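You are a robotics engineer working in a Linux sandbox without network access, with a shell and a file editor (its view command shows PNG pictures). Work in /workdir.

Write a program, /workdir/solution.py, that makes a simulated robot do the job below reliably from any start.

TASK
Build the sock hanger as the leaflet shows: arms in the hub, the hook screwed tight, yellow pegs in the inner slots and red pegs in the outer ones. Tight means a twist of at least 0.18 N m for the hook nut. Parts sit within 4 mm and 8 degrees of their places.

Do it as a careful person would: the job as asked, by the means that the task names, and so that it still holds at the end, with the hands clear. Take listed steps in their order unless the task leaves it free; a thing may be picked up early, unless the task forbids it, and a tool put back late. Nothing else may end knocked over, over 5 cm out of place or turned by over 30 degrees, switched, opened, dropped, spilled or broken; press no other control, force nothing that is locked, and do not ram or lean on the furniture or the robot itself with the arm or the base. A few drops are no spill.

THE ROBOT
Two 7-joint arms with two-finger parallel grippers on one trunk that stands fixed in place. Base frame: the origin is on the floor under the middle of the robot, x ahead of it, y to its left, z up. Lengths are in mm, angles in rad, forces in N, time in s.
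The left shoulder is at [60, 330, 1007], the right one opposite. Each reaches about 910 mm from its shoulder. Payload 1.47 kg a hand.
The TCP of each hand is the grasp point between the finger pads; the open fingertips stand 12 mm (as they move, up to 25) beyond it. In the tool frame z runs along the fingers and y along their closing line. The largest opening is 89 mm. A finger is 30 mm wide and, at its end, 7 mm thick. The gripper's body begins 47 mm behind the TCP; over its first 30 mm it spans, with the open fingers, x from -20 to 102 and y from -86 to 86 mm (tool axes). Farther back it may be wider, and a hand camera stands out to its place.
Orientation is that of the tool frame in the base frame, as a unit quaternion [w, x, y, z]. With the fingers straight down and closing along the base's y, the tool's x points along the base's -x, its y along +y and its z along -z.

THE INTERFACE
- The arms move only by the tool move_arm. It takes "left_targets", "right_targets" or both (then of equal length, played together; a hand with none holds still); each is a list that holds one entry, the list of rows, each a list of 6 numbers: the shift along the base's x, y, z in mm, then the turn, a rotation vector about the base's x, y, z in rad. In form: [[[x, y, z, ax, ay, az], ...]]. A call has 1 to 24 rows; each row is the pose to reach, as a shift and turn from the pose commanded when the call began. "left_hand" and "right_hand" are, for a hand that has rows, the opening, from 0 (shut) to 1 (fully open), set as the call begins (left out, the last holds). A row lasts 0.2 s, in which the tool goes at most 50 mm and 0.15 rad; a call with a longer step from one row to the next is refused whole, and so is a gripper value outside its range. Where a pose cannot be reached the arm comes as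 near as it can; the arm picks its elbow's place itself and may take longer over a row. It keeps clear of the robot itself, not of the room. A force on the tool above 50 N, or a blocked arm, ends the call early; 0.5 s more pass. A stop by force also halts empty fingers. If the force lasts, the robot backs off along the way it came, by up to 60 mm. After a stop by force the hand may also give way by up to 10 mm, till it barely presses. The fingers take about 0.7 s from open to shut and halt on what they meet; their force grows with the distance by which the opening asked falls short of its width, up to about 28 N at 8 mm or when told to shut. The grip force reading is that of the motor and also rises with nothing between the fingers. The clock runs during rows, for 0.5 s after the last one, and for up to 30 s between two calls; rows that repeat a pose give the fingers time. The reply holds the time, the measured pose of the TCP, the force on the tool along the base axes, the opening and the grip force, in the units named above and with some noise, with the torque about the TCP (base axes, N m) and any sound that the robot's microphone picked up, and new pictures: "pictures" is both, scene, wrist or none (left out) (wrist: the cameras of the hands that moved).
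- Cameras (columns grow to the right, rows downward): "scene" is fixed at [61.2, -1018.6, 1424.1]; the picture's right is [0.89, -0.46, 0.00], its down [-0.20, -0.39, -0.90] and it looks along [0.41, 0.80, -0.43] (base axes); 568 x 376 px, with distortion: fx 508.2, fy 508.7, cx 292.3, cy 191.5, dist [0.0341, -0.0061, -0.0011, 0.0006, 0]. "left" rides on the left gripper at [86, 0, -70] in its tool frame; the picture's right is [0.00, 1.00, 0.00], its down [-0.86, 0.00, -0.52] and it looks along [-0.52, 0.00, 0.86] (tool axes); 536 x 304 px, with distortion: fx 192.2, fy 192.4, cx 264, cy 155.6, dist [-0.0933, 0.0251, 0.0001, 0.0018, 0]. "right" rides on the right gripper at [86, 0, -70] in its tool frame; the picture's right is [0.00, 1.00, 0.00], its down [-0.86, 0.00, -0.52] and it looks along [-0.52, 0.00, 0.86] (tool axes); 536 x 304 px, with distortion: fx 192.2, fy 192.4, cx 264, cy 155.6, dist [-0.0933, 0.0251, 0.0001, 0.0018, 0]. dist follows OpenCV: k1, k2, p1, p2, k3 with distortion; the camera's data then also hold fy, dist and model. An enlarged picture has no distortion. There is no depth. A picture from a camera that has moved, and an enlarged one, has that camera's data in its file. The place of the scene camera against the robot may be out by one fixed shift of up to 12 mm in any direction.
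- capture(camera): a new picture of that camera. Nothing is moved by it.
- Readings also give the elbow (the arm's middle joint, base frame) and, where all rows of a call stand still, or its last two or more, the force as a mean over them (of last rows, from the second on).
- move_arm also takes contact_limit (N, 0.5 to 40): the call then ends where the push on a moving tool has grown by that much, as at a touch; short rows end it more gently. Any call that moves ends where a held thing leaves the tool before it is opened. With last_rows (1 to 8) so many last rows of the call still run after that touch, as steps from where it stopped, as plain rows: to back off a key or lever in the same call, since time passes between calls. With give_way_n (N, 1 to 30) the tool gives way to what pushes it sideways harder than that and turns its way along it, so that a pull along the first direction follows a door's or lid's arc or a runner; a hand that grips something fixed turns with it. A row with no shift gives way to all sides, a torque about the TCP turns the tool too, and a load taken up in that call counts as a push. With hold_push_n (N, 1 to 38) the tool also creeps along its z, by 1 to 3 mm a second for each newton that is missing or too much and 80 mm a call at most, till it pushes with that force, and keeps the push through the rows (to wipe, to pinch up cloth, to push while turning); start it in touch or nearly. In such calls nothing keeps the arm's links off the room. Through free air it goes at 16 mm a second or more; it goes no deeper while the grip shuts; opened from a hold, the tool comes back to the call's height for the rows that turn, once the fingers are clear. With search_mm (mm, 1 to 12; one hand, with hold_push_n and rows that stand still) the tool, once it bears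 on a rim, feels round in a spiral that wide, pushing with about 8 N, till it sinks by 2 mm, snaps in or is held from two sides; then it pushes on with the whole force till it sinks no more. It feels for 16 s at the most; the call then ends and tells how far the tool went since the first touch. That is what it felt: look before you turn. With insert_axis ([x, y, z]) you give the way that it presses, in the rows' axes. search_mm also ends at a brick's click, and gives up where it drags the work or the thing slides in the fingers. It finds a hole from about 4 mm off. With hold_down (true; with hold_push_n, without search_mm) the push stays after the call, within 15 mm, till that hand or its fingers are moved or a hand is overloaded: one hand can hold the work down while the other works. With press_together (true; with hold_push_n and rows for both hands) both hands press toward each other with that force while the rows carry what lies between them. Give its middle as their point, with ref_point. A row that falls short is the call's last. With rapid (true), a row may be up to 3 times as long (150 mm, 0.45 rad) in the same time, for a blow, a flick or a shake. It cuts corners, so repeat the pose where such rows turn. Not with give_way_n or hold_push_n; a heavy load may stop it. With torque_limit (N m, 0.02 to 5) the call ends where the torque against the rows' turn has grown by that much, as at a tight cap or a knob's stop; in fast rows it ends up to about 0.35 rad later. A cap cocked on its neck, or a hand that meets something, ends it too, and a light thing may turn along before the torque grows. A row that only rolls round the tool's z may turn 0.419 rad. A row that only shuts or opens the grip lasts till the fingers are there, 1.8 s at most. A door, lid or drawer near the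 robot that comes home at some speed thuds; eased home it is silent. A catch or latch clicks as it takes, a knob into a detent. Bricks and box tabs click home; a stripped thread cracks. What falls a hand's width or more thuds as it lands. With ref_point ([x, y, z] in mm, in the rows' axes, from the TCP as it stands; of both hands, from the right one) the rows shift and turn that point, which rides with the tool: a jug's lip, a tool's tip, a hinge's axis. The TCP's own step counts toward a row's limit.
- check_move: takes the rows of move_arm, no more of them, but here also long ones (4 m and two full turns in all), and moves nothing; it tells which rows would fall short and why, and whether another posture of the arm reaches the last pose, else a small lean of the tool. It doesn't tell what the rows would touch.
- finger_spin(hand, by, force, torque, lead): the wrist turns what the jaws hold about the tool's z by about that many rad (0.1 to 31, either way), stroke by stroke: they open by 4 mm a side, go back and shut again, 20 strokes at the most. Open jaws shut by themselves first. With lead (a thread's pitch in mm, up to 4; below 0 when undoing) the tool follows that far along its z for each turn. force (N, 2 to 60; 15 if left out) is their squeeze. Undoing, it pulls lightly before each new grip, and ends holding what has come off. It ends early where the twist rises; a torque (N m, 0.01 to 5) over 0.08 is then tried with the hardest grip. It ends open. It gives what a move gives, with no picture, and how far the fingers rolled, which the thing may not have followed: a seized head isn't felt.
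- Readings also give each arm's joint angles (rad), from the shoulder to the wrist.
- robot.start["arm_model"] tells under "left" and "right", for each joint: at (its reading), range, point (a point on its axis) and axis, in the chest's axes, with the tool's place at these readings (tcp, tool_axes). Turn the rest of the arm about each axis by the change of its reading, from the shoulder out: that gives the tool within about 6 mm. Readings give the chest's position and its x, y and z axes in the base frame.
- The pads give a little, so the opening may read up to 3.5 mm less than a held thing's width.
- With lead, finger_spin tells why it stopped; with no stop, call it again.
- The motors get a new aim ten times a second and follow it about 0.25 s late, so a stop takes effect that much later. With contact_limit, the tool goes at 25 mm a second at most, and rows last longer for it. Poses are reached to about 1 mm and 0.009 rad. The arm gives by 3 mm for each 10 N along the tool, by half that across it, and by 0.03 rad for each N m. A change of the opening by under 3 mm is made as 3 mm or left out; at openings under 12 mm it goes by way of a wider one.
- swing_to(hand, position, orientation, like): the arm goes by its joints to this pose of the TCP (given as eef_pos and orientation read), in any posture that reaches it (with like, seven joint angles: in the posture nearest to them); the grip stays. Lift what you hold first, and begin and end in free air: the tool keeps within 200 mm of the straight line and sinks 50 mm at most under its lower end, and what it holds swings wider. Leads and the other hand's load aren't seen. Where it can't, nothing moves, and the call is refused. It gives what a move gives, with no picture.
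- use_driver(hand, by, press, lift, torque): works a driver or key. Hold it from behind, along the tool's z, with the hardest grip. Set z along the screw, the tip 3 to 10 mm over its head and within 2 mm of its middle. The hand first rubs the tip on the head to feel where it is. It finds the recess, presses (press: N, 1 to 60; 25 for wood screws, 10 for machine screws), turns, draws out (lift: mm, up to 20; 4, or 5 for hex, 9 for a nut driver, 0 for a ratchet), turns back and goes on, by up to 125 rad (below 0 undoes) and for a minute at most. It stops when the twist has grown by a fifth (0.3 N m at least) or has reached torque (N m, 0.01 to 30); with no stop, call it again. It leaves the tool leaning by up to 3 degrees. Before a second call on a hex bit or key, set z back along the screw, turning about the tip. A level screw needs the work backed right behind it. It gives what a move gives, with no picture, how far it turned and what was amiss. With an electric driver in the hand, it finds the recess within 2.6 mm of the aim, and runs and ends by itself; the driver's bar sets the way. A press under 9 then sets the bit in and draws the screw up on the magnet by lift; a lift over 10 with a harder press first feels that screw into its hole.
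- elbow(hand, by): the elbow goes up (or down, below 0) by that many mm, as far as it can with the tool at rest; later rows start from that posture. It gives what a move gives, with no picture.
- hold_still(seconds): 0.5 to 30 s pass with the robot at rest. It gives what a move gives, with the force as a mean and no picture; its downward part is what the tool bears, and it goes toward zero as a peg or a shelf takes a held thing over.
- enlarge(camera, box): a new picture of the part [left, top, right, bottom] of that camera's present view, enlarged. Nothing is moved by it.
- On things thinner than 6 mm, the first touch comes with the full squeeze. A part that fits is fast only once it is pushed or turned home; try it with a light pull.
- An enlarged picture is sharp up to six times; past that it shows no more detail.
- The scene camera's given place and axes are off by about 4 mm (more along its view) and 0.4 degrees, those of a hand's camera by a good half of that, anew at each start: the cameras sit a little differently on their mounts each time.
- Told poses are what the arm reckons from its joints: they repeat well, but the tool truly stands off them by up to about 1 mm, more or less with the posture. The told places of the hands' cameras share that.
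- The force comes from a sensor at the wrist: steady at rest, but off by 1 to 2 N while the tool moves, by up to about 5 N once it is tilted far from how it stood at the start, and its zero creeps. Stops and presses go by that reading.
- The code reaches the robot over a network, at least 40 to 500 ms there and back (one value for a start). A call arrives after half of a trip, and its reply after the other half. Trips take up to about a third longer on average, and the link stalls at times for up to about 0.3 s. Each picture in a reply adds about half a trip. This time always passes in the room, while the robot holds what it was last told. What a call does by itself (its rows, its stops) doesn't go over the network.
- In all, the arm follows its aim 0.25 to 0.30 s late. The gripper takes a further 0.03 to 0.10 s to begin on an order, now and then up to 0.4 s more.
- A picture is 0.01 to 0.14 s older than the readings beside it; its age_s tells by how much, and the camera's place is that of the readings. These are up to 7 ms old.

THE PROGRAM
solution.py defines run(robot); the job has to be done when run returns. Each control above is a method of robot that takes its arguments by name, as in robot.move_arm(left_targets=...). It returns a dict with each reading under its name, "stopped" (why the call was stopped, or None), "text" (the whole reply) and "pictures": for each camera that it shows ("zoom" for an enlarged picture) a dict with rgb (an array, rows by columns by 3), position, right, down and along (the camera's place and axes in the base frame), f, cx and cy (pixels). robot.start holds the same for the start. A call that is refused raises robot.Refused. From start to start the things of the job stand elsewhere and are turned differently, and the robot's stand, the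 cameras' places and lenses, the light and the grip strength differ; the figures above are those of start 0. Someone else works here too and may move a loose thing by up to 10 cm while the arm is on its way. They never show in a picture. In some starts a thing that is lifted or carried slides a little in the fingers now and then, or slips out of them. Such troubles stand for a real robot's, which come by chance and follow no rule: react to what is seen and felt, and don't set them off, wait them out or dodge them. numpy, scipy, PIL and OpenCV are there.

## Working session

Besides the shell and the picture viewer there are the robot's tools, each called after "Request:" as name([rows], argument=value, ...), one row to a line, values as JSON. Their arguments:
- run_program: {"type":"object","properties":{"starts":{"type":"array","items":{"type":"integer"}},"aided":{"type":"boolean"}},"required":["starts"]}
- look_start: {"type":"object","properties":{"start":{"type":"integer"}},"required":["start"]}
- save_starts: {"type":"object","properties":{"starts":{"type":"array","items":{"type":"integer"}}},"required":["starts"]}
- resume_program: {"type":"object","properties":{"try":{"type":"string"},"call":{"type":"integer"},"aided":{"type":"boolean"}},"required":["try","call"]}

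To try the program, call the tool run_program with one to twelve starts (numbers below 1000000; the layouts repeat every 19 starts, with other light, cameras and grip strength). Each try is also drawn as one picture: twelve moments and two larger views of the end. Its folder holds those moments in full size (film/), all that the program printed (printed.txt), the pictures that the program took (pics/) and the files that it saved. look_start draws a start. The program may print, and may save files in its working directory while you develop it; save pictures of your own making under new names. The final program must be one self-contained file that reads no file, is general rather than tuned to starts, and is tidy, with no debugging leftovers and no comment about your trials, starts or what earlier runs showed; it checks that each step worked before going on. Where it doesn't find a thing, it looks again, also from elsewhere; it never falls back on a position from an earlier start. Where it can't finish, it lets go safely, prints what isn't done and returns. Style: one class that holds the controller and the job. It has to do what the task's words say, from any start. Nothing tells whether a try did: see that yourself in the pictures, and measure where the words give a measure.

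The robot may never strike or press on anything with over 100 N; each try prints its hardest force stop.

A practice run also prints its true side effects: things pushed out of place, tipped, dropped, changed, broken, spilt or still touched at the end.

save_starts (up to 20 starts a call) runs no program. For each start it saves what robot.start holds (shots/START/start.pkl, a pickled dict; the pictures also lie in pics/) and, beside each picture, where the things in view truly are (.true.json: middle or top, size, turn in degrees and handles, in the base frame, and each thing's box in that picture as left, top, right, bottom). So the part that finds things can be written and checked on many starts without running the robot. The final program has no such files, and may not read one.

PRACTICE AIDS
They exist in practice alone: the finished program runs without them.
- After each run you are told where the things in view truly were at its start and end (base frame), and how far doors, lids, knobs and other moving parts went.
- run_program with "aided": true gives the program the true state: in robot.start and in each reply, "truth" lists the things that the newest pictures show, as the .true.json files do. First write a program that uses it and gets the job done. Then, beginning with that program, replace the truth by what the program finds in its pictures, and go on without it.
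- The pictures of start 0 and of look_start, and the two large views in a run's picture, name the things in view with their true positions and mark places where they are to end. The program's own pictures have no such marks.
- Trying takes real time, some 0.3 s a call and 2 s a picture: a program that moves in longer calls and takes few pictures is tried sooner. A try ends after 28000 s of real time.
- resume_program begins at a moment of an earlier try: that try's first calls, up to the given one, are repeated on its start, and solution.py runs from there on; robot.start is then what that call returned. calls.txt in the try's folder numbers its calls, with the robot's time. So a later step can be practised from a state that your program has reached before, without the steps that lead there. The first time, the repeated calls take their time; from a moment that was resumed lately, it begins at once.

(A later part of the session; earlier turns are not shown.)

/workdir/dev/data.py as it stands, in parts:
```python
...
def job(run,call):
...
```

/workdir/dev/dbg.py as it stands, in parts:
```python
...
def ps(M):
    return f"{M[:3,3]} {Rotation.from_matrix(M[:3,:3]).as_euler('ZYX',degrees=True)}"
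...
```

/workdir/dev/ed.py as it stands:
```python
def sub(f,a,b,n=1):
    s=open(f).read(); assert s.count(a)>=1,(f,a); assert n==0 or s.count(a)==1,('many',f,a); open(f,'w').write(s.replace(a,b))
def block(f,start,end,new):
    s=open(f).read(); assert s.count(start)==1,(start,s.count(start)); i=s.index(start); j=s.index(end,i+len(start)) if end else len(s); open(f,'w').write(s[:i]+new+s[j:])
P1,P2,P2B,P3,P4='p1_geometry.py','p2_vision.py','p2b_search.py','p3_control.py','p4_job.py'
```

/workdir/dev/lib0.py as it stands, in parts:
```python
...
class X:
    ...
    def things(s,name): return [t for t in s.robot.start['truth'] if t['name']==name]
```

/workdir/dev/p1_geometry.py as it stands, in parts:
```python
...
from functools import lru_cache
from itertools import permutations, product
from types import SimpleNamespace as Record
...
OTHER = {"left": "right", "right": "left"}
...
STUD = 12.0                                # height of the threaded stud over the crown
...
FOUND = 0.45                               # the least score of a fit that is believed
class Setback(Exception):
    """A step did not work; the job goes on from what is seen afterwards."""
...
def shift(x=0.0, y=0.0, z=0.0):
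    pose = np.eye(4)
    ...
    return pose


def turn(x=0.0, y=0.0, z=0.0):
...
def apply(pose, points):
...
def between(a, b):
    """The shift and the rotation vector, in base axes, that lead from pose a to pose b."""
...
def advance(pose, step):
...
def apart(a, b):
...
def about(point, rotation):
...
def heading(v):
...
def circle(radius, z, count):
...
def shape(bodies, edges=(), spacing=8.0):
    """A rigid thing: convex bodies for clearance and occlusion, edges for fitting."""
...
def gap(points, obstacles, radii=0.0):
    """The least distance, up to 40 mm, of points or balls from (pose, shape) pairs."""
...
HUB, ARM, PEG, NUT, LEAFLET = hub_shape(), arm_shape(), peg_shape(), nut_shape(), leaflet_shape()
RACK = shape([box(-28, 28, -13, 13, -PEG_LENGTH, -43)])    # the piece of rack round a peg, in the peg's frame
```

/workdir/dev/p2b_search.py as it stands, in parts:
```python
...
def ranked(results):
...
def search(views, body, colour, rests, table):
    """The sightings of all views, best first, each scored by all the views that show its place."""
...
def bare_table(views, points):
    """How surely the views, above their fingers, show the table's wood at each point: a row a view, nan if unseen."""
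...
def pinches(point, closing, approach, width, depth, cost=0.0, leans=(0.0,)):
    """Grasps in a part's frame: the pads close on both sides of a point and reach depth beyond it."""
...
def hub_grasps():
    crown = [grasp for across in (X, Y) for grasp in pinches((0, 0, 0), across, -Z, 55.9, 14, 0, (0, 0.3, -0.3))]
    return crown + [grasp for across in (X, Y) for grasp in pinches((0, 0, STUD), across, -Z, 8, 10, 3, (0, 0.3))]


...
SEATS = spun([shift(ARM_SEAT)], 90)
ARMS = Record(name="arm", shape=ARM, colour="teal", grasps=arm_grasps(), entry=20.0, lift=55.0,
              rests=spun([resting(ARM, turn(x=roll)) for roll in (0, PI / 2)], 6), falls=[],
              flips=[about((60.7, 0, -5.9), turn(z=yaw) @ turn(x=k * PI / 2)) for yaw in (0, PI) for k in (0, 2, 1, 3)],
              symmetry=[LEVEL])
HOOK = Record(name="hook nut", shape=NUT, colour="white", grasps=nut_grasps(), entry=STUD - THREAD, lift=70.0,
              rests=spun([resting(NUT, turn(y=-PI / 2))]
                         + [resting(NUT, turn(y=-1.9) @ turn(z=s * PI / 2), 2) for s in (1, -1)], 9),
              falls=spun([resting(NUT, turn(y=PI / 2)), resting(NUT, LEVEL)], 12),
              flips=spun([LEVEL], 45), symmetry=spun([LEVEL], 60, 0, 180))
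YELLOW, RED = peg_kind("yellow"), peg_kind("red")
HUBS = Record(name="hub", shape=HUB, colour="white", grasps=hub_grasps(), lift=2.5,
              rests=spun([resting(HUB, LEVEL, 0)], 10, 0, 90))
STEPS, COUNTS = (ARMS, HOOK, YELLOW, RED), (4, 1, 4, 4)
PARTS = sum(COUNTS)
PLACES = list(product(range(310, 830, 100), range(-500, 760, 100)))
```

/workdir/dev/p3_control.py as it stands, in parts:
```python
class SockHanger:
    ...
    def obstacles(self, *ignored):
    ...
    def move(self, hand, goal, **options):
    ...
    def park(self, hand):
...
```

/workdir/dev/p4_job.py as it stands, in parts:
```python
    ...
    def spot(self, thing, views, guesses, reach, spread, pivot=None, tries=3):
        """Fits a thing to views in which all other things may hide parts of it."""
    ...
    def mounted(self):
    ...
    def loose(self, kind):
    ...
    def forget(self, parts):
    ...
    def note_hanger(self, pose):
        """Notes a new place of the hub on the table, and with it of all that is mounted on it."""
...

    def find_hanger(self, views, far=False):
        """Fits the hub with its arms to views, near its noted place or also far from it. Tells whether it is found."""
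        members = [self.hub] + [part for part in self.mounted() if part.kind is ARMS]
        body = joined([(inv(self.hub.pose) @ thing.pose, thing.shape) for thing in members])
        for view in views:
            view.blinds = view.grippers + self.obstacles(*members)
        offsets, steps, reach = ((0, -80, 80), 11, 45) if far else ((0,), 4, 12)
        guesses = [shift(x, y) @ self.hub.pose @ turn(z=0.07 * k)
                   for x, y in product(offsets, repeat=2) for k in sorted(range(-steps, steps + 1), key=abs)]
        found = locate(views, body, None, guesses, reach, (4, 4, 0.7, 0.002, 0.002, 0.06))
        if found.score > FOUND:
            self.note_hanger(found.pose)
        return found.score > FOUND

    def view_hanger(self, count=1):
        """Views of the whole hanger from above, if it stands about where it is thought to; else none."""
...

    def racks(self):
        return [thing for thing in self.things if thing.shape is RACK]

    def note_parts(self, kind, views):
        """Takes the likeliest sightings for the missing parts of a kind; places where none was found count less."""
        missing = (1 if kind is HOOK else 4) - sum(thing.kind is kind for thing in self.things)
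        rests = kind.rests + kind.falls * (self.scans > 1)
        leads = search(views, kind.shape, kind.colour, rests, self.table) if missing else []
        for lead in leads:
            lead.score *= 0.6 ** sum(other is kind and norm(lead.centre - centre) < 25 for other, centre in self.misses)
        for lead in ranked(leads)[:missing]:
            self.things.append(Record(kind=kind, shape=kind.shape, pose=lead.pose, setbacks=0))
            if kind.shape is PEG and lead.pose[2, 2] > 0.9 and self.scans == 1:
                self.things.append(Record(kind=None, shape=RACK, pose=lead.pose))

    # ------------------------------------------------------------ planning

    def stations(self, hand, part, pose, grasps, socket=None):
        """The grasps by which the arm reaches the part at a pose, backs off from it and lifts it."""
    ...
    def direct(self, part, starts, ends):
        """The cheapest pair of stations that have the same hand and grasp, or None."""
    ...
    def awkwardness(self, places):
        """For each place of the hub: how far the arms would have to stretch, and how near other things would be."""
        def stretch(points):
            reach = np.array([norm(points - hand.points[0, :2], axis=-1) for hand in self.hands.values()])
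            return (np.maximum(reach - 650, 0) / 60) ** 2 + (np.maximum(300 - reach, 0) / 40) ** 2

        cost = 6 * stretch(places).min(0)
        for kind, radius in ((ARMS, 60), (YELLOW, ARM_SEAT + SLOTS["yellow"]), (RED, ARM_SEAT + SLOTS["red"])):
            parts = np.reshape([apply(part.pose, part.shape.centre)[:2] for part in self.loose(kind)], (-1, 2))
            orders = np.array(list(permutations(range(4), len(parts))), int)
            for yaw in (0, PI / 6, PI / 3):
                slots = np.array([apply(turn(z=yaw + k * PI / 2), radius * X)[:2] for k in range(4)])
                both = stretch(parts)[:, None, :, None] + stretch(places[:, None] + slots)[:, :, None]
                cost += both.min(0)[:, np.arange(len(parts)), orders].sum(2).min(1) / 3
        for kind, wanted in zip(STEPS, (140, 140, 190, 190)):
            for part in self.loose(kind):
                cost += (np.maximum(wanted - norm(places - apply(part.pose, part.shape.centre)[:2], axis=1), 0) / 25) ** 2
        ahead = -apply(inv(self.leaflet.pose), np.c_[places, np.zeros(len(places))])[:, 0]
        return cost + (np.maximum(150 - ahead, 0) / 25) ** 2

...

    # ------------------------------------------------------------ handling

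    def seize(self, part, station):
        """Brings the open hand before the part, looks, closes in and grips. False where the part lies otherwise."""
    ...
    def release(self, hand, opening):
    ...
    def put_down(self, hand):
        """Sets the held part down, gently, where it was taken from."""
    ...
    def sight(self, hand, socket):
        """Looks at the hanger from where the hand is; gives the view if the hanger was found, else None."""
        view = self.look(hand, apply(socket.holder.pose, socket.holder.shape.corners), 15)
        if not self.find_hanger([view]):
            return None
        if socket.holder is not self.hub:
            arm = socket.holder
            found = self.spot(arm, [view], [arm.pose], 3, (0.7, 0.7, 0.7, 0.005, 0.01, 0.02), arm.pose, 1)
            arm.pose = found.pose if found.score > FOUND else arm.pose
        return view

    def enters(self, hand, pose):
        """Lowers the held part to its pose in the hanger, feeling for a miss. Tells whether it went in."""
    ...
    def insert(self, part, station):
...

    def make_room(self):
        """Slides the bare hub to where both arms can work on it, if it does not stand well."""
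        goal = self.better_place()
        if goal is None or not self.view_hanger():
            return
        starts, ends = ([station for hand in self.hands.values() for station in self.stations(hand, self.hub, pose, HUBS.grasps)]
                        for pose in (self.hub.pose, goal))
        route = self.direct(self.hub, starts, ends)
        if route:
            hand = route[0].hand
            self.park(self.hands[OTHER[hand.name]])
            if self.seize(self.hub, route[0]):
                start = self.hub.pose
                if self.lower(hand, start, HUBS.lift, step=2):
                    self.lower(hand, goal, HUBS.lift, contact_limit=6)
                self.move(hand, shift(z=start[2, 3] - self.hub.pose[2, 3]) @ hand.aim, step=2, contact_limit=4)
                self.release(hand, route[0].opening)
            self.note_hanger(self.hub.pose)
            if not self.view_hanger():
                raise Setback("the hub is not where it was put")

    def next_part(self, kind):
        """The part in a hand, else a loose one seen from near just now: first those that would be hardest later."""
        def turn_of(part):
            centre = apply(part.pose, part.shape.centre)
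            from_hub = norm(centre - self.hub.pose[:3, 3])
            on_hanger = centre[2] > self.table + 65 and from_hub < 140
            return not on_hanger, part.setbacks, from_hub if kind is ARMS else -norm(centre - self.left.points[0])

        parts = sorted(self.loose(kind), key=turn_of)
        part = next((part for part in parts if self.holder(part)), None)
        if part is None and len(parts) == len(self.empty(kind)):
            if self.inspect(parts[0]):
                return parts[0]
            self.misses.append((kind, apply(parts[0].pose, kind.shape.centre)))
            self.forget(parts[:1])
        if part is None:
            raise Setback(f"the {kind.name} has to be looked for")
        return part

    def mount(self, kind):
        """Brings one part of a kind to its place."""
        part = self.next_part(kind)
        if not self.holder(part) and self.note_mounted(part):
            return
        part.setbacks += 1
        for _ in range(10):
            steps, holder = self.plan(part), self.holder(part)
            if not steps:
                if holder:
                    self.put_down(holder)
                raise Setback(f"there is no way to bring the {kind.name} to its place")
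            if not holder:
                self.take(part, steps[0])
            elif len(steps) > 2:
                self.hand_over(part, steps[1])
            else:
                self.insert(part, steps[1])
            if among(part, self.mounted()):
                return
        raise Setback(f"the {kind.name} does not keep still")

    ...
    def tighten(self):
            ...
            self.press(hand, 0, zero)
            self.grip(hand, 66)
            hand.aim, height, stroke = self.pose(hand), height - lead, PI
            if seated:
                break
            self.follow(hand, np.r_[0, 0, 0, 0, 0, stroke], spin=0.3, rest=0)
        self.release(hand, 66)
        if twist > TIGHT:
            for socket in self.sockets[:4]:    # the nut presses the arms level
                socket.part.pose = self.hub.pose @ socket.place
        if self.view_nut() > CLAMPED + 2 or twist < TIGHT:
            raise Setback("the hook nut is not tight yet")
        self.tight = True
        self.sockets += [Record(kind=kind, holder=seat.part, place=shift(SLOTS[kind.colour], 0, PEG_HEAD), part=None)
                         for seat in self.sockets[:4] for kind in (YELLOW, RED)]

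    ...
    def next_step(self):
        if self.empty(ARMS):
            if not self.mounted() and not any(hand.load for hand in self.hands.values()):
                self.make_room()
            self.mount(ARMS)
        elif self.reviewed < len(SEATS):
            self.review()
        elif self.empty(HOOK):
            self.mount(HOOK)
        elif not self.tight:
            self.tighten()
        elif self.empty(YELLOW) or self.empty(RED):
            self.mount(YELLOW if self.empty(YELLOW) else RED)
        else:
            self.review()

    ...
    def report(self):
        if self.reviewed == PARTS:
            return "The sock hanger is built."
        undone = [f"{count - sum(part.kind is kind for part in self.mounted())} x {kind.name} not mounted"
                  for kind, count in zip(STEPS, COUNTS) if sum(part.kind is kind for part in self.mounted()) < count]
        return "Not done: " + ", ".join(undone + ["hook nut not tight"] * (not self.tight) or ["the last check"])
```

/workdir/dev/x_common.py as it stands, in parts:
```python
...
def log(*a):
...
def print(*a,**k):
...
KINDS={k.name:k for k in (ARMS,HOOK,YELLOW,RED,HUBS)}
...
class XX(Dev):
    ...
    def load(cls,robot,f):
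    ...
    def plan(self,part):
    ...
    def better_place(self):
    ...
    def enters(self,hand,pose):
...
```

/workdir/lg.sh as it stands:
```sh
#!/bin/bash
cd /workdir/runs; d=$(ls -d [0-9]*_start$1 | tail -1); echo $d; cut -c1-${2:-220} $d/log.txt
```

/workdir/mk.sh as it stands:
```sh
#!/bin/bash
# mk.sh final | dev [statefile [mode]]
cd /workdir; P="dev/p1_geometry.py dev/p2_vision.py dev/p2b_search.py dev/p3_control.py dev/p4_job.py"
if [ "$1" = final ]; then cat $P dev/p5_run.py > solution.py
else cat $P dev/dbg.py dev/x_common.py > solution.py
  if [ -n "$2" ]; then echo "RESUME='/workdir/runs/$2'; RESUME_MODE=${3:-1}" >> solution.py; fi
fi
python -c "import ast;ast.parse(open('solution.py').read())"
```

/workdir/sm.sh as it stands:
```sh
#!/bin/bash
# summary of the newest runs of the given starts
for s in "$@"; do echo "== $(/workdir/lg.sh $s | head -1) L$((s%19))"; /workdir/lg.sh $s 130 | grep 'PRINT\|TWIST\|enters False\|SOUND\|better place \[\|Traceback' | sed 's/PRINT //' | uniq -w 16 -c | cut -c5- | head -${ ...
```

```bash
cd /workdir && cat dev/dbg.py dev/x_common.py | cut -c1-200; cat dev/data.py | cut -c1-200; cat dev/ed.py
```

```text
import pickle, time
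from PIL import Image
np.set_printoptions(precision=2, suppress=True, linewidth=160)
def dump_view(v):
    return dict(rgb=(v.rgb*255+.5).astype(np.uint8), f=v.f, cx=v.middle[0], cy=v.middle[1], camera=v.camera, told=v.told, tool=v.tool, opening=v.opening, hand=v.hand.name, other=v.grippers[1][0])
def load_view(f):
    d=pickle.load(open(f,'rb')); v=make_view(d['rgb'].astype(np.float32)/255,d['f'],(d['cx'],d['cy']),d['camera'],[(d['tool'],gripper_shape(round(d['opening'])).blinds)]); v.tool=d['tool']; v.told=d['
def overlay(v, items, k=2):
    im=cv2.resize((v.rgb*255).astype(np.uint8),None,fx=k,fy=k,interpolation=cv2.INTER_CUBIC)
    for body,pose in items:
        for a in visible_edges(v,body,pose)[1]: cv2.circle(im,tuple(np.round(((a+.5)*k-.5)*16).astype(int)),9*k,(255,0,255),-1,cv2.LINE_AA,4)
    return Image.fromarray(im)
def ps(M):
    return f"{M[:3,3]} {Rotation.from_matrix(M[:3,:3]).as_euler('ZYX',degrees=True)}"
class Dev(SockHanger):
    n=0
    def look(self,hand,*a,**k):
        v=super().look(hand,*a,**k); v.opening=self.opening(hand)
        self.n+=1; v.n=self.n; pickle.dump(dump_view(v),open(f'v{self.n:03d}.pkl','wb')); return v
    def truth(self,name): return [t for t in self.robot.start['truth'] if t['name']==name]
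import traceback
LOG=open('log.txt','w')
def log(*a):
    print(*a,file=LOG); LOG.flush()
_print=print
def print(*a,**k):
    if 'file' in k: return _print(*a,**k)
    log('PRINT',*a)
    if not str(a[0]).startswith('Setback'): _print(*a)
KINDS={k.name:k for k in (ARMS,HOOK,YELLOW,RED,HUBS)}
_locate=locate
def locate(views,body,colour,guesses,*a,**k):
    t=time.process_time(); r=_locate(views,body,colour,guesses,*a,**k)
    g=min(guesses,key=lambda g:apart(g,r.pose)[0]+60*apart(g,r.pose)[1]); d=between(g,r.pose)
    who=[f.name for f in traceback.extract_stack()[-5:-1] if f.name not in('spot','find_hanger','<genexpr>')][-1]
    log(f'    loc {who} {colour} v{[v.n for v in views]} s={r.score:.2f} n={r.count} d={d[:3].round(1)} {np.degrees(d[3:]).round(1)}')
    for v in views:
        v.items=getattr(v,'items',[])+[(body,r.pose)]; overlay(v,[(body,r.pose)]).save(f'o{v.n:03d}.jpg')
    return r
class XX(Dev):
    calls=0
    def save(self):
        d=dict(vars(self)); d.pop('robot'); d['readings']={k:v for k,v in self.readings.items() if k!='pictures'}; d['wide_views']=[] if self.mounted() else self.wide_views
        pickle.dump(d,open(f'state_{self.calls}.pkl','wb'))
    def call(self,c,**a):
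        self.calls+=1
        r=super().call(c,**a)
        if r.get('stopped'): log('    stop',self.calls,r['stopped'][:100])
        for l in r.get('text','').split('\n'):
            if 'sound' in l or 'heard' in l or 'microphone' in l: log('    SOUND',self.calls,l)
        return r
    @classmethod
    def load(cls,robot,f):
        j=cls.__new__(cls); vars(j).update(pickle.load(open(f,'rb'))); j.robot=robot
        for t in j.things:
            if t.kind: t.kind=KINDS[t.kind.name]; t.shape=t.kind.shape
            else: t.shape=LEAFLET if t is j.leaflet else RACK
        for s in j.sockets: s.kind=KINDS[s.kind.name]
        j.misses=[(KINDS[k.name],c) for k,c in j.misses]
        return j
    def st(self,hand,tag=''):
        r=self.readings; n=hand.name
        log(tag,ps(self.pose(hand)),'F',r[n+'_contact_force'],'T',r[n+'_wrist_torque'],'w',r[n+'_gripper_width'],'q7',r[n+'_joint angles'][6])
    def plan(self,part):
        t=time.process_time(); p=super().plan(part)
        log('  plan',part.kind.name,p and [(s.hand.name,s.grasp.pose[:3,3].round().tolist(),s.grasp.pose[:3,2].round(1).tolist(),round(float(s.cost),1),round(float(getattr(s,'crowding',0)),1)) for s i
    def next_step(self):
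        self.save(); log('STEP call',self.calls,'t',self.readings['clock'],'mounted',len(self.mounted()),'hub',ps(self.hub.pose)); super().next_step()
    def take_stock(self):
        if self.calls and not getattr(self,'resumed',0): self.save(); log('STOCK call',self.calls)
        if getattr(self,'resumed',0)==1: self.resumed=0; return
        self.resumed=0
        super().take_stock()
    def survey(self):
        t=time.process_time(); super().survey()
        log('SURVEY',f'{time.process_time()-t:.0f}s table {self.table:.1f}',[(t.kind.name[:3],*apply(t.pose,t.shape.centre).round().astype(int).tolist()) for t in self.things if t.kind and not among(t
    def calibrate(self,hand):
        super().calibrate(hand); log('calib',hand.name,ps(hand.trim))
    def better_place(self):
        g=super().better_place(); log('better place',None if g is None else g[:2,3],self.awkwardness(self.hub.pose[None,:2,3])); return g
    def enters(self,hand,pose):
        part=hand.load; ok=super().enters(hand,pose); log('  enters',ok,'dz',round((part.pose-pose)[2,3],1),self.force(hand)); return ok
    def note_mounted(self,part):
        ok=super().note_mounted(part)
        if ok:
            s=[s for s in self.sockets if s.part is part][0]; log('  MOUNTED',part.kind.name,ps(inv(s.holder.pose@s.place)@part.pose))
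        return ok
    def press(self,hand,push,zero):
        if push==0: self.st(hand,'  stroke end')
        c=self.calls; super().press(hand,push,zero)
        if push>20: self.st(hand,f'  pressed {self.calls-c}')
    def prove_twist(self,*a):
        c=self.calls; t=super().prove_twist(*a); log('  TWIST',round(t,2),self.calls-c); return t
    def view_nut(self):
        h=super().view_nut(); log('  nut height',round(h,2),'rel yaw',round(np.degrees(wrap(heading(self.stud.part.pose[:3,0])-heading(self.hub.pose[:3,0]))),1)); return h
def run(robot):
    if RESUME:
        j=XX.load(robot,RESUME); j.resumed=RESUME_MODE
    else: j=XX(robot)
    j.build()
RESUME=None
import sys,pickle,glob,time
sys.path.insert(0,'/workdir')
G={}
for f in ('p1_geometry','p2_vision','p2b_search','p3_control+p4_job','dbg'): exec(compile(''.join(open(f'/workdir/dev/{g}.py').read() for g in f.split('+')),f,'exec'),G)
globals().update(G)
RUNS={n:(f'/workdir/runs/009_start{n or 19}' if n<10 else f'/workdir/runs/010_start{n}') for n in range(19)}
def views(n,tag): return [load_view(f'{RUNS[n]}/v{k:03d}.pkl') for t,k in pickle.load(open(RUNS[n]+'/log.pkl','rb')) if t==tag]
def truth(n,name): return [t for t in pickle.load(open(RUNS[n]+'/truth.pkl','rb')) if t['name']==name]
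def montage(ims,cols,sc=1,out='/tmp/m.png'):
    ims=[Image.fromarray(i) if isinstance(i,np.ndarray) else i for i in ims]
    w=int(max(i.width for i in ims)*sc);h=int(max(i.height for i in ims)*sc)
    W=Image.new('RGB',(w*cols,h*((len(ims)+cols-1)//cols)))
    for k,i in enumerate(ims): W.paste(i.resize((int(i.width*sc),int(i.height*sc)),Image.LANCZOS),((k%cols)*w,(k//cols)*h))
    W.save(out)
def u8(v): return (v.rgb*255).astype(np.uint8)
def job(run,call):
    j=Dev.__new__(Dev); vars(j).update(pickle.load(open(f'/workdir/runs/{run}/state_{call}.pkl','rb')))
    K={k.name:k for k in (ARMS,HOOK,YELLOW,RED,HUBS)}
    for t in j.things:
        if t.kind: t.kind=K[t.kind.name]; t.shape=t.kind.shape
        else: t.shape=LEAFLET if t is j.leaflet else RACK
    for s in j.sockets: s.kind=K[s.kind.name]
    return j
def sub(f,a,b,n=1):
    s=open(f).read(); assert s.count(a)>=1,(f,a); assert n==0 or s.count(a)==1,('many',f,a); open(f,'w').write(s.replace(a,b))
def block(f,start,end,new):
    s=open(f).read(); assert s.count(start)==1,(start,s.count(start)); i=s.index(start); j=s.index(end,i+len(start)) if end else len(s); open(f,'w').write(s[:i]+new+s[j:])
P1,P2,P2B,P3,P4='p1_geometry.py','p2_vision.py','p2b_search.py','p3_control.py','p4_job.py'
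```

```bash
cd /workdir && ls runs | tail -15; ls runs/020_start27 | grep state; ./lg.sh 27 200 | grep -n "PRINT\|better place\|plan" | head -30
```

```text
016_start1
017_start1
018_start1
019_start21
019_start22
019_start23
019_start24
019_start25
019_start26
020_start27
020_start28
020_start29
020_start30
020_start31
020_start32
state_126.pkl
state_160.pkl
state_191.pkl
state_221.pkl
state_227.pkl
state_237.pkl
state_246.pkl
state_256.pkl
state_265.pkl
state_275.pkl
state_285.pkl
state_294.pkl
state_303.pkl
state_312.pkl
state_321.pkl
state_330.pkl
state_339.pkl
state_349.pkl
state_358.pkl
state_367.pkl
state_376.pkl
state_386.pkl
state_395.pkl
state_404.pkl
state_413.pkl
state_423.pkl
state_432.pkl
state_441.pkl
state_451.pkl
state_460.pkl
state_469.pkl
state_478.pkl
state_486.pkl
state_495.pkl
state_505.pkl
state_515.pkl
state_525.pkl
state_534.pkl
state_544.pkl
state_553.pkl
state_562.pkl
state_572.pkl
state_582.pkl
state_592.pkl
state_601.pkl
state_610.pkl
state_619.pkl
state_628.pkl
state_637.pkl
state_647.pkl
state_656.pkl
state_665.pkl
state_674.pkl
state_683.pkl
state_692.pkl
state_70.pkl
state_701.pkl
state_710.pkl
state_719.pkl
state_728.pkl
state_738.pkl
state_747.pkl
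state_756.pkl
state_765.pkl
9:better place [539.4   74.79] [4.74]
17:  plan arm [('right', [52.0, 0.0, 15.0], [0.0, 0.0, -1.0], 0.8, 0.0), ('right', [52.0, 0.0, 15.0], [0.0, 0.0, -1.0], 0.1, 0.0)] 0.2s call 99
22:  plan arm [('right', [52.0, -0.0, 15.0], [-0.0, 0.0, -1.0], 0.0, 0.0), ('right', [52.0, -0.0, 15.0], [-0.0, 0.0, -1.0], 0.0, 0.0)] 0.1s call 112
37:  plan arm [('left', [52.0, 0.0, 15.0], [0.0, 0.0, -1.0], 0.0, 0.0), ('left', [52.0, 0.0, 15.0], [0.0, 0.0, -1.0], 0.1, 0.0)] 0.1s call 136
42:  plan arm [('left', [52.0, -0.0, 15.0], [-0.0, 0.0, -1.0], 0.0, 0.0), ('left', [52.0, -0.0, 15.0], [-0.0, 0.0, -1.0], 0.0, 0.0)] 0.1s call 146
57:  plan arm [('left', [52.0, 0.0, 15.0], [0.0, 0.0, -1.0], 0.3, 0.0), ('left', [52.0, 0.0, 15.0], [0.0, 0.0, -1.0], 0.1, 0.0)] 0.1s call 166
62:  plan arm [('left', [52.0, 0.0, 15.0], [0.0, -0.0, -1.0], 0.0, 0.0), ('left', [52.0, 0.0, 15.0], [0.0, -0.0, -1.0], 0.0, 0.0)] 0.1s call 176
77:  plan arm [('left', [52.0, 0.0, 15.0], [0.0, 0.0, -1.0], 0.0, 0.0), ('left', [52.0, 0.0, 15.0], [0.0, 0.0, -1.0], 0.1, 0.0)] 0.1s call 197
82:  plan arm [('left', [52.0, 0.0, 15.0], [0.0, -0.0, -1.0], 0.0, 0.0), ('left', [52.0, 0.0, 15.0], [0.0, -0.0, -1.0], 0.0, 0.0)] 0.0s call 207
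103:  plan hook nut None 0.4s call 237
104:PRINT Setback 1: there is no way to bring the hook nut to its place
115:  plan hook nut None 0.3s call 256
116:PRINT Setback 2: there is no way to bring the hook nut to its place
127:  plan hook nut None 0.4s call 275
128:PRINT Setback 3: there is no way to bring the hook nut to its place
139:  plan hook nut None 0.3s call 294
140:PRINT Setback 4: there is no way to bring the hook nut to its place
151:  plan hook nut None 0.3s call 312
152:PRINT Setback 5: there is no way to bring the hook nut to its place
163:  plan hook nut None 0.3s call 330
164:PRINT Setback 6: there is no way to bring the hook nut to its place
175:  plan hook nut None 0.3s call 349
176:PRINT Setback 7: there is no way to bring the hook nut to its place
187:  plan hook nut None 0.3s call 367
188:PRINT Setback 8: there is no way to bring the hook nut to its place
199:  plan hook nut None 0.3s call 386
200:PRINT Setback 9: there is no way to bring the hook nut to its place
211:  plan hook nut None 0.3s call 404
212:PRINT Setback 10: there is no way to bring the hook nut to its place
223:  plan hook nut None 0.3s call 423
```

```bash
cd /workdir/dev && cat > /tmp/e1.py <<'EOF'
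from ed import *
block(P4, "    def better_place(self):", "    # ------------------------------------------------------------ handling", '''    def better_places(self):
        """Poses to which the hub can slide over bare table and where the work is easier, the best first."""
        here = self.hub.pose[:2, 3]
        places = here + np.array(list(product(range(-240, 241, 15), repeat=2)))
        gains = self.awkwardness(here[None]) - self.awkwardness(places) - norm(places - here, axis=1) / 150
        rim = np.vstack([circle(r, 0, 24)[:, :2] for r in (35, 68)])
        for place in places[np.argsort(-gains)[:(gains > 1.0).sum()]]:
            path = np.linspace(here, place, int(norm(place - here) / 25) + 2)[1:]
            points = (path[:, None] + np.where(norm(rim, axis=1) > 50, 0.85, 1)[:, None] * rim).reshape(-1, 2)
            points = np.vstack([points, place + rim])
            points = np.c_[points, np.full(len(points), self.table)][norm(points - here, axis=1) > 72]
            wood = np.nan_to_num(bare_table(self.wide_views, points[None])[:, 0]).max(0)
            if (wood < 0.5).sum() <= 1:
                yield shift(*(place - here)) @ self.hub.pose

    def sweeps_free(self, goal):
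        """Whether the hanger stays clear of the other things on its way to a pose."""
        members, way = [self.hub] + self.mounted(), between(self.hub.pose, goal)
        skin = np.vstack([apply(inv(self.hub.pose) @ thing.pose, thing.shape.skin) for thing in members])
        gaps = [gap(apply(advance(self.hub.pose, share * way), skin), self.obstacles(*members))
                for share in np.linspace(0, 1, 15)]
        return min(gaps) > min(gaps[0], 6) - 1

    def way_out(self, part):
        """A pose of the hanger, turned or slid, at which there is a way for a part that has none now, or None."""
        here = self.hub.pose
        places = [here] + list(islice(self.better_places(), 0, 20, 4))
        for place, yaw in product(places, (0, 0.4, -0.4, 0.8)):
            goal = place @ turn(z=yaw)
            if self.sweeps_free(goal):
                self.note_hanger(goal)
                steps = self.plan(part)
                self.note_hanger(here)
                if steps and steps[0].crowding < 2:
                    return goal
        return None

''')
block(P4, "    def make_room(self):", "    def next_part(self, kind):", '''    def move_hanger(self, goal):
        """Takes the hanger by its top and carries it, just off the table, to a pose; None leaves it where it is."""
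        if goal is None or not self.view_hanger():
            return
        handle, grasps = (self.stud.part, HOOK.grasps[:2]) if self.stud.part else (self.hub, HUBS.grasps)
        before, offset = self.hub.pose, inv(self.hub.pose) @ handle.pose
        starts, ends = ([station for hand in self.hands.values() for station in self.stations(hand, handle, pose, grasps)]
                        for pose in (handle.pose, goal @ offset))
        route = self.direct(handle, starts, ends)
        if not route:
            return
        hand = route[0].hand
        self.park(self.hands[OTHER[hand.name]])
        try:
            if self.seize(handle, route[0]):
                height = hand.aim[2, 3]
                if self.move(hand, shift(z=HUBS.lift) @ hand.aim, step=2):
                    way = between(handle.pose, goal @ offset) * (1, 1, 0, 0, 0, 1)
                    self.move(hand, advance(handle.pose, way) @ inv(handle.grip), spin=0.06, contact_limit=6)
                self.move(hand, shift(z=height - hand.aim[2, 3]) @ hand.aim, step=2, contact_limit=4)
                self.release(hand, route[0].opening)
        finally:
            after, self.hub.pose, handle.pose = handle.pose @ inv(offset), before, before @ offset
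            self.note_hanger(after)
        if not self.view_hanger():
            raise Setback("the hub is not where it was put")

''')
sub(P4, "                self.make_room()\n", "                self.move_hanger(next(self.better_places(), None))\n")
sub(P4, '''                    self.put_down(holder)
                raise Setback(f"there is no way''', '''                    self.put_down(holder)
                else:
                    self.move_hanger(self.way_out(part))
                raise Setback(f"there is no way''')
sub(P4, "(140, 140, 190, 190)", "(140, 190, 190, 190)")
sub(P1, "from itertools import permutations, product", "from itertools import islice, permutations, product")
sub(P2B, "pinches((0, 0, STUD), across, -Z, 8, 10, 3, (0, 0.3))", "pinches((0, 0, STUD), across, -Z, 8, 9, 3, (0, 0.3))")
sub(P2B, 'grasps=hub_grasps(), lift=2.5', 'grasps=hub_grasps(), lift=3.0')
# holder arm refit from its seat
sub(P4, '''        if socket.holder is not self.hub:
            arm = socket.holder
            found = self.spot(arm, [view], [arm.pose], 3, (0.7, 0.7, 0.7, 0.005, 0.01, 0.02), arm.pose, 1)
            arm.pose = found.pose if found.score > FOUND else arm.pose
        return view
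''', '''        if socket.holder is not self.hub:
            self.level_arms()
            arm = socket.holder
            found = self.spot(arm, [view], [arm.pose], 3, (0.5, 0.5, 0.5, 0.004, 0.005, 0.02), arm.pose, 0)
            arm.pose = found.pose if found.score > FOUND else arm.pose
        return view
''')
sub(P4, '''    def find_hanger(self, views, far=False):''', '''    def level_arms(self):
        """Notes the arms as the nut holds them: level in their seats, each turned within its play."""
        for socket in self.sockets[:len(SEATS)]:
            seat = self.hub.pose @ socket.place
            socket.part.pose = seat @ about((8, 0, 0), turn(z=heading((inv(seat) @ socket.part.pose)[:3, 0])))

    def find_hanger(self, views, far=False):''')
sub(P4, '''            for socket in self.sockets[:4]:    # the nut presses the arms level
                socket.part.pose = self.hub.pose @ socket.place
''', '''            self.level_arms()
''')
sub(P4, "for seat in self.sockets[:4] for kind in", "for seat in self.sockets[:len(SEATS)] for kind in")
block(P4, "    def note_parts(self, kind, views):", "    # ------------------------------------------------------------ planning", '''    def note_parts(self, kind, views):
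        """Takes the likeliest sightings for a kind's missing parts; fallen pegs and places seen empty count less."""
        missing = COUNTS[kind.name] - sum(thing.kind is kind for thing in self.things)
        rests = kind.rests + kind.falls * (self.scans > 1)
        leads = search(views, kind.shape, kind.colour, rests, self.table) if missing else []
        for lead in leads:
            lead.standing = kind.shape is PEG and lead.pose[2, 2] > 0.9
            lead.score *= 0.6 ** sum(other is kind and norm(lead.centre - centre) < 25 for other, centre in self.misses)
            lead.score *= 1.3 if lead.standing else 1
        for lead in ranked(leads)[:missing]:
            self.things.append(Record(kind=kind, shape=kind.shape, pose=lead.pose, setbacks=0))
            if lead.standing and not self.racks(lead.pose):
                self.things.append(Record(kind=None, shape=RACK, pose=lead.pose))

''')
sub(P4, '''    def racks(self):
        return [thing for thing in self.things if thing.shape is RACK]
''', '''    def racks(self, at=None):
        """The pieces of rack that pegs were seen to stand in: all of them, or those at a peg's pose."""
        return [thing for thing in self.things if thing.shape is RACK and (at is None or apart(thing.pose, at)[0] < 12)]
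''')
sub(P4, "            self.forget(parts[:1])\n", "            self.forget(parts[:1] + self.racks(parts[0].pose))\n")
sub(P2B, '''STEPS, COUNTS = (ARMS, HOOK, YELLOW, RED), (4, 1, 4, 4)
PARTS = sum(COUNTS)
''', '''STEPS = ARMS, HOOK, YELLOW, RED
COUNTS = {kind.name: 1 if kind is HOOK else len(SEATS) for kind in STEPS}
PARTS = sum(COUNTS.values())
''')
sub(P4, '''        undone = [f"{count - sum(part.kind is kind for part in self.mounted())} x {kind.name} not mounted"
                  for kind, count in zip(STEPS, COUNTS) if sum(part.kind is kind for part in self.mounted()) < count]
''', '''        names = [part.kind.name for part in self.mounted()]
        undone = [f"{count - names.count(name)} x {name} not mounted"
                  for name, count in COUNTS.items() if names.count(name) < count]
''')
block('x_common.py', "    def better_place(self):", "    def enters(self", '''    def move_hanger(self,g):
        log('better place',None if g is None else ps(g),self.awkwardness(self.hub.pose[None,:2,3])); super().move_hanger(g); log('  hub now',ps(self.hub.pose))
''')
sub('x_common.py', "d['wide_views']=[] if self.mounted() else self.wide_views", "d['wide_views']=[]")
EOF
python /tmp/e1.py && cd .. && sed -i "s/better place \\\\\[/better place \\\\[/" sm.sh && ./mk.sh dev && cd dev && cat > /tmp/t1.py <<'EOF'
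import sys; sys.path.insert(0,'/workdir/dev')
from data import *
j=job('020_start27',237)
print(len(j.wide_views), ps(j.hub.pose))
nut=j.loose(HOOK)[0]; print(ps(nut.pose))
j.wide_views=job('020_start27',70).wide_views
t=time.time(); g=j.way_out(nut); print(g is not None and ps(g), time.time()-t)
print([p[:2,3] for p in islice(j.better_places(),5)])
j=job('020_start27',70); print(ps(j.hub.pose)); print([p[:2,3] for p in islice(j.better_places(),5)])
EOF
python /tmp/t1.py
```

```text
Traceback (most recent call last):
  File "/tmp/e1.py", line 1, in <module>
    from ed import *
ModuleNotFoundError: No module named 'ed'
python3.13: can't open file '/tmp/t1.py': [Errno 2] No such file or directory
```

```bash
cd /workdir/dev && sed -i "/d\['wide_views'\]=\[\]/d" /tmp/e1.py && cat >> /tmp/e1.py <<'EOF'
sub('x_common.py', "        for s in j.sockets: s.kind=KINDS[s.kind.name]\n", """        for s in j.sockets: s.kind=KINDS[s.kind.name]
        import glob,os
        if not j.wide_views: j.wide_views=pickle.load(open(min(glob.glob(os.path.dirname(f)+'/state_*.pkl'),key=lambda g:-os.path.getsize(g)),'rb'))['wide_views']
""")
EOF
PYTHONPATH=. python /tmp/e1.py && cd .. && ./mk.sh dev && cd dev && cat > /tmp/t1.py <<'EOF'
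import sys; sys.path.insert(0,'/workdir/dev')
from data import *
j=job('020_start27',237)
print(len(j.wide_views), ps(j.hub.pose))
nut=j.loose(HOOK)[0]; print(ps(nut.pose))
j.wide_views=job('020_start27',70).wide_views
t=time.time(); g=j.way_out(nut); print(g is not None and ps(g), time.time()-t)
print([p[:2,3] for p in islice(j.better_places(),5)])
j=job('020_start27',70); print(ps(j.hub.pose)); print([p[:2,3] for p in islice(j.better_places(),5)])
EOF
python /tmp/t1.py; df -h /workdir | tail -1
```

```text
0 [539.54  75.26 844.51] [28.22  0.    0.  ]
[590.4  -51.68 769.19] [ 110.32    1.68 -109.17]
[539.54  75.26 844.51] [51.14  0.    0.  ] 1.1129248142242432
[array([479.54, 105.26]), array([494.54, 120.26]), array([509.54, 120.26]), array([494.54, 105.26]), array([479.54, 120.26])]
[629.4  149.79 844.51] [27.88  0.    0.  ]
[array([509.4 , 119.79]), array([494.4 , 119.79]), array([524.4 , 119.79]), array([479.4 , 119.79]), array([539.4 , 119.79])]
/dev/vda        252G  4.8G   77G   6% /
```

```bash
cd /workdir && ./mk.sh dev 020_start27/state_237.pkl 1
```

```text
(no output)
```

Request:
resume_program(try="runs/020_start27", call=237)

```text
start 27: the program ran to its end; ended at 1163 s after 502 calls; force stops 0; side effects: none; picture: runs/021_start27/film.png
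truly, at the start (base frame, mm): sock hanger hub middle [629.0, 149.0, 798.0], turned -152.0 degrees; hanger arm middle [441.0, 321.0, 753.0], turned -30.0 degrees; hanger peg middle [433.0, -268.0, 784.0], turned -83.0 degrees; hanger peg middle [421.0, -165.0, 784.0], turned -83.0 degrees; hanger arm middle [464.0, 524.0, 754.0], turned 115.0 degrees; hanger peg middle [514.0, -311.0, 784.0], turned -83.0 degrees; hanger peg middle [439.0, -319.0, 784.0], turned -83.0 degrees; hanger arm middle [590.0, 518.0, 755.0], turned 38.0 degrees; hanger peg middle [502.0, -207.0, 784.0], turned -83.0 degrees; hanger peg middle [508.0, -259.0, 784.0], turned -83.0 degrees; hanger arm middle [660.0, 336.0, 750.0], turned 135.0 degrees; hanger peg middle [427.0, -216.0, 784.0], turned -83.0 degrees; hanger peg middle [495.0, -156.0, 784.0], turned -83.0 degrees; hook nut middle [552.0, -66.0, 756.0], turned 110.0 degrees; hanger peg board middle [520.0, -231.0, 758.0], turned -83.0 degrees; sock hanger leaflet middle [845.0, 113.0, 873.0], turned -91.0 degrees
truly, at the end (base frame, mm): sock hanger hub middle [537.0, 78.0, 798.0], turned -127.0 degrees; hanger arm middle [480.0, 123.0, 835.0], turned 143.0 degrees; hanger peg middle [594.0, 35.0, 821.0], turned -38.0 degrees; hanger peg middle [467.0, -13.0, 821.0], turned -127.0 degrees; hanger arm middle [595.0, 34.0, 835.0], turned -37.0 degrees; hanger peg middle [480.0, 122.0, 821.0], turned 143.0 degrees; hanger peg middle [445.0, 148.0, 821.0], turned 142.0 degrees; hanger arm middle [493.0, 20.0, 835.0], turned -127.0 degrees; hanger peg middle [493.0, 21.0, 821.0], turned 53.0 degrees; hanger peg middle [630.0, 9.0, 821.0], turned -37.0 degrees; hanger arm middle [582.0, 136.0, 835.0], turned 53.0 degrees; hanger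 peg middle [581.0, 134.0, 821.0], turned 53.0 degrees; hanger peg middle [607.0, 170.0, 821.0], turned 52.0 degrees; hook nut middle [537.0, 78.0, 887.0], turned 49.0 degrees; hanger arm board middle [518.0, 448.0, 748.0], turned -83.0 degrees
The sock hanger is built.
```

```bash
cd /workdir && ./sm.sh 27; ./lg.sh 27 160 | grep "better place\|hub now\|loc seize white\|loc view_hanger" | head -20; ./mk.sh dev
```

```text
== 021_start27 L8
  1 better place [539.54  75.26 844.51] [51.14  0.    0.  ] [3.87]
  1 Setback 1: there is no way to bring the hook nut to its place
  1   TWIST 0.3 7
  1 The sock hanger is built.
better place [539.54  75.26 844.51] [51.14  0.    0.  ] [3.87]
    loc view_hanger None v[77] s=0.90 n=862 d=[-0.2 -0.3 -0.2] [ 0.2  0.  -0. ]
    loc seize white v[78] s=0.92 n=166 d=[0.2 0.3 0.2] [0.1 0.1 0. ]
    loc seize white v[79] s=0.93 n=116 d=[-0.2 -0.1 -0.1] [ 0.   0.  -0.2]
    loc view_hanger None v[80] s=0.88 n=855 d=[ 0.1  0.3 -0.2] [ 0.1 -0.   0.2]
  hub now [539.42  75.4  844.51] [51.38  0.    0.  ]
    loc view_hanger None v[81, 82] s=0.88 n=1709 d=[0.1 0.2 0.2] [ 0.1 -0.  -0. ]
    loc seize white v[85] s=0.90 n=108 d=[ 0.1  0.2 -0. ] [-0.2 -0.1 -0. ]
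    loc seize white v[86] s=0.83 n=110 d=[-0.4  0.1 -0.6] [0.7 0.4 0.2]
    loc seize white v[89] s=0.77 n=86 d=[-0.4 -0.2  2.6] [ 0.  -0.2  0.7]
    loc seize white v[90] s=0.70 n=55 d=[-0.3  0.   0.6] [-0.1 -0.3 -0.3]
    loc view_hanger None v[98, 99] s=0.90 n=1234 d=[-0.4 -0.1  0. ] [0.  0.  0.2]
    loc view_hanger None v[101, 102] s=0.89 n=1232 d=[-2.   0.3 -0.2] [ 0.1 -0.1  0.5]
    loc view_hanger None v[191, 192] s=0.81 n=728 d=[ 0.4  0.7 -0.6] [ 0.  -0.   0.1]
```

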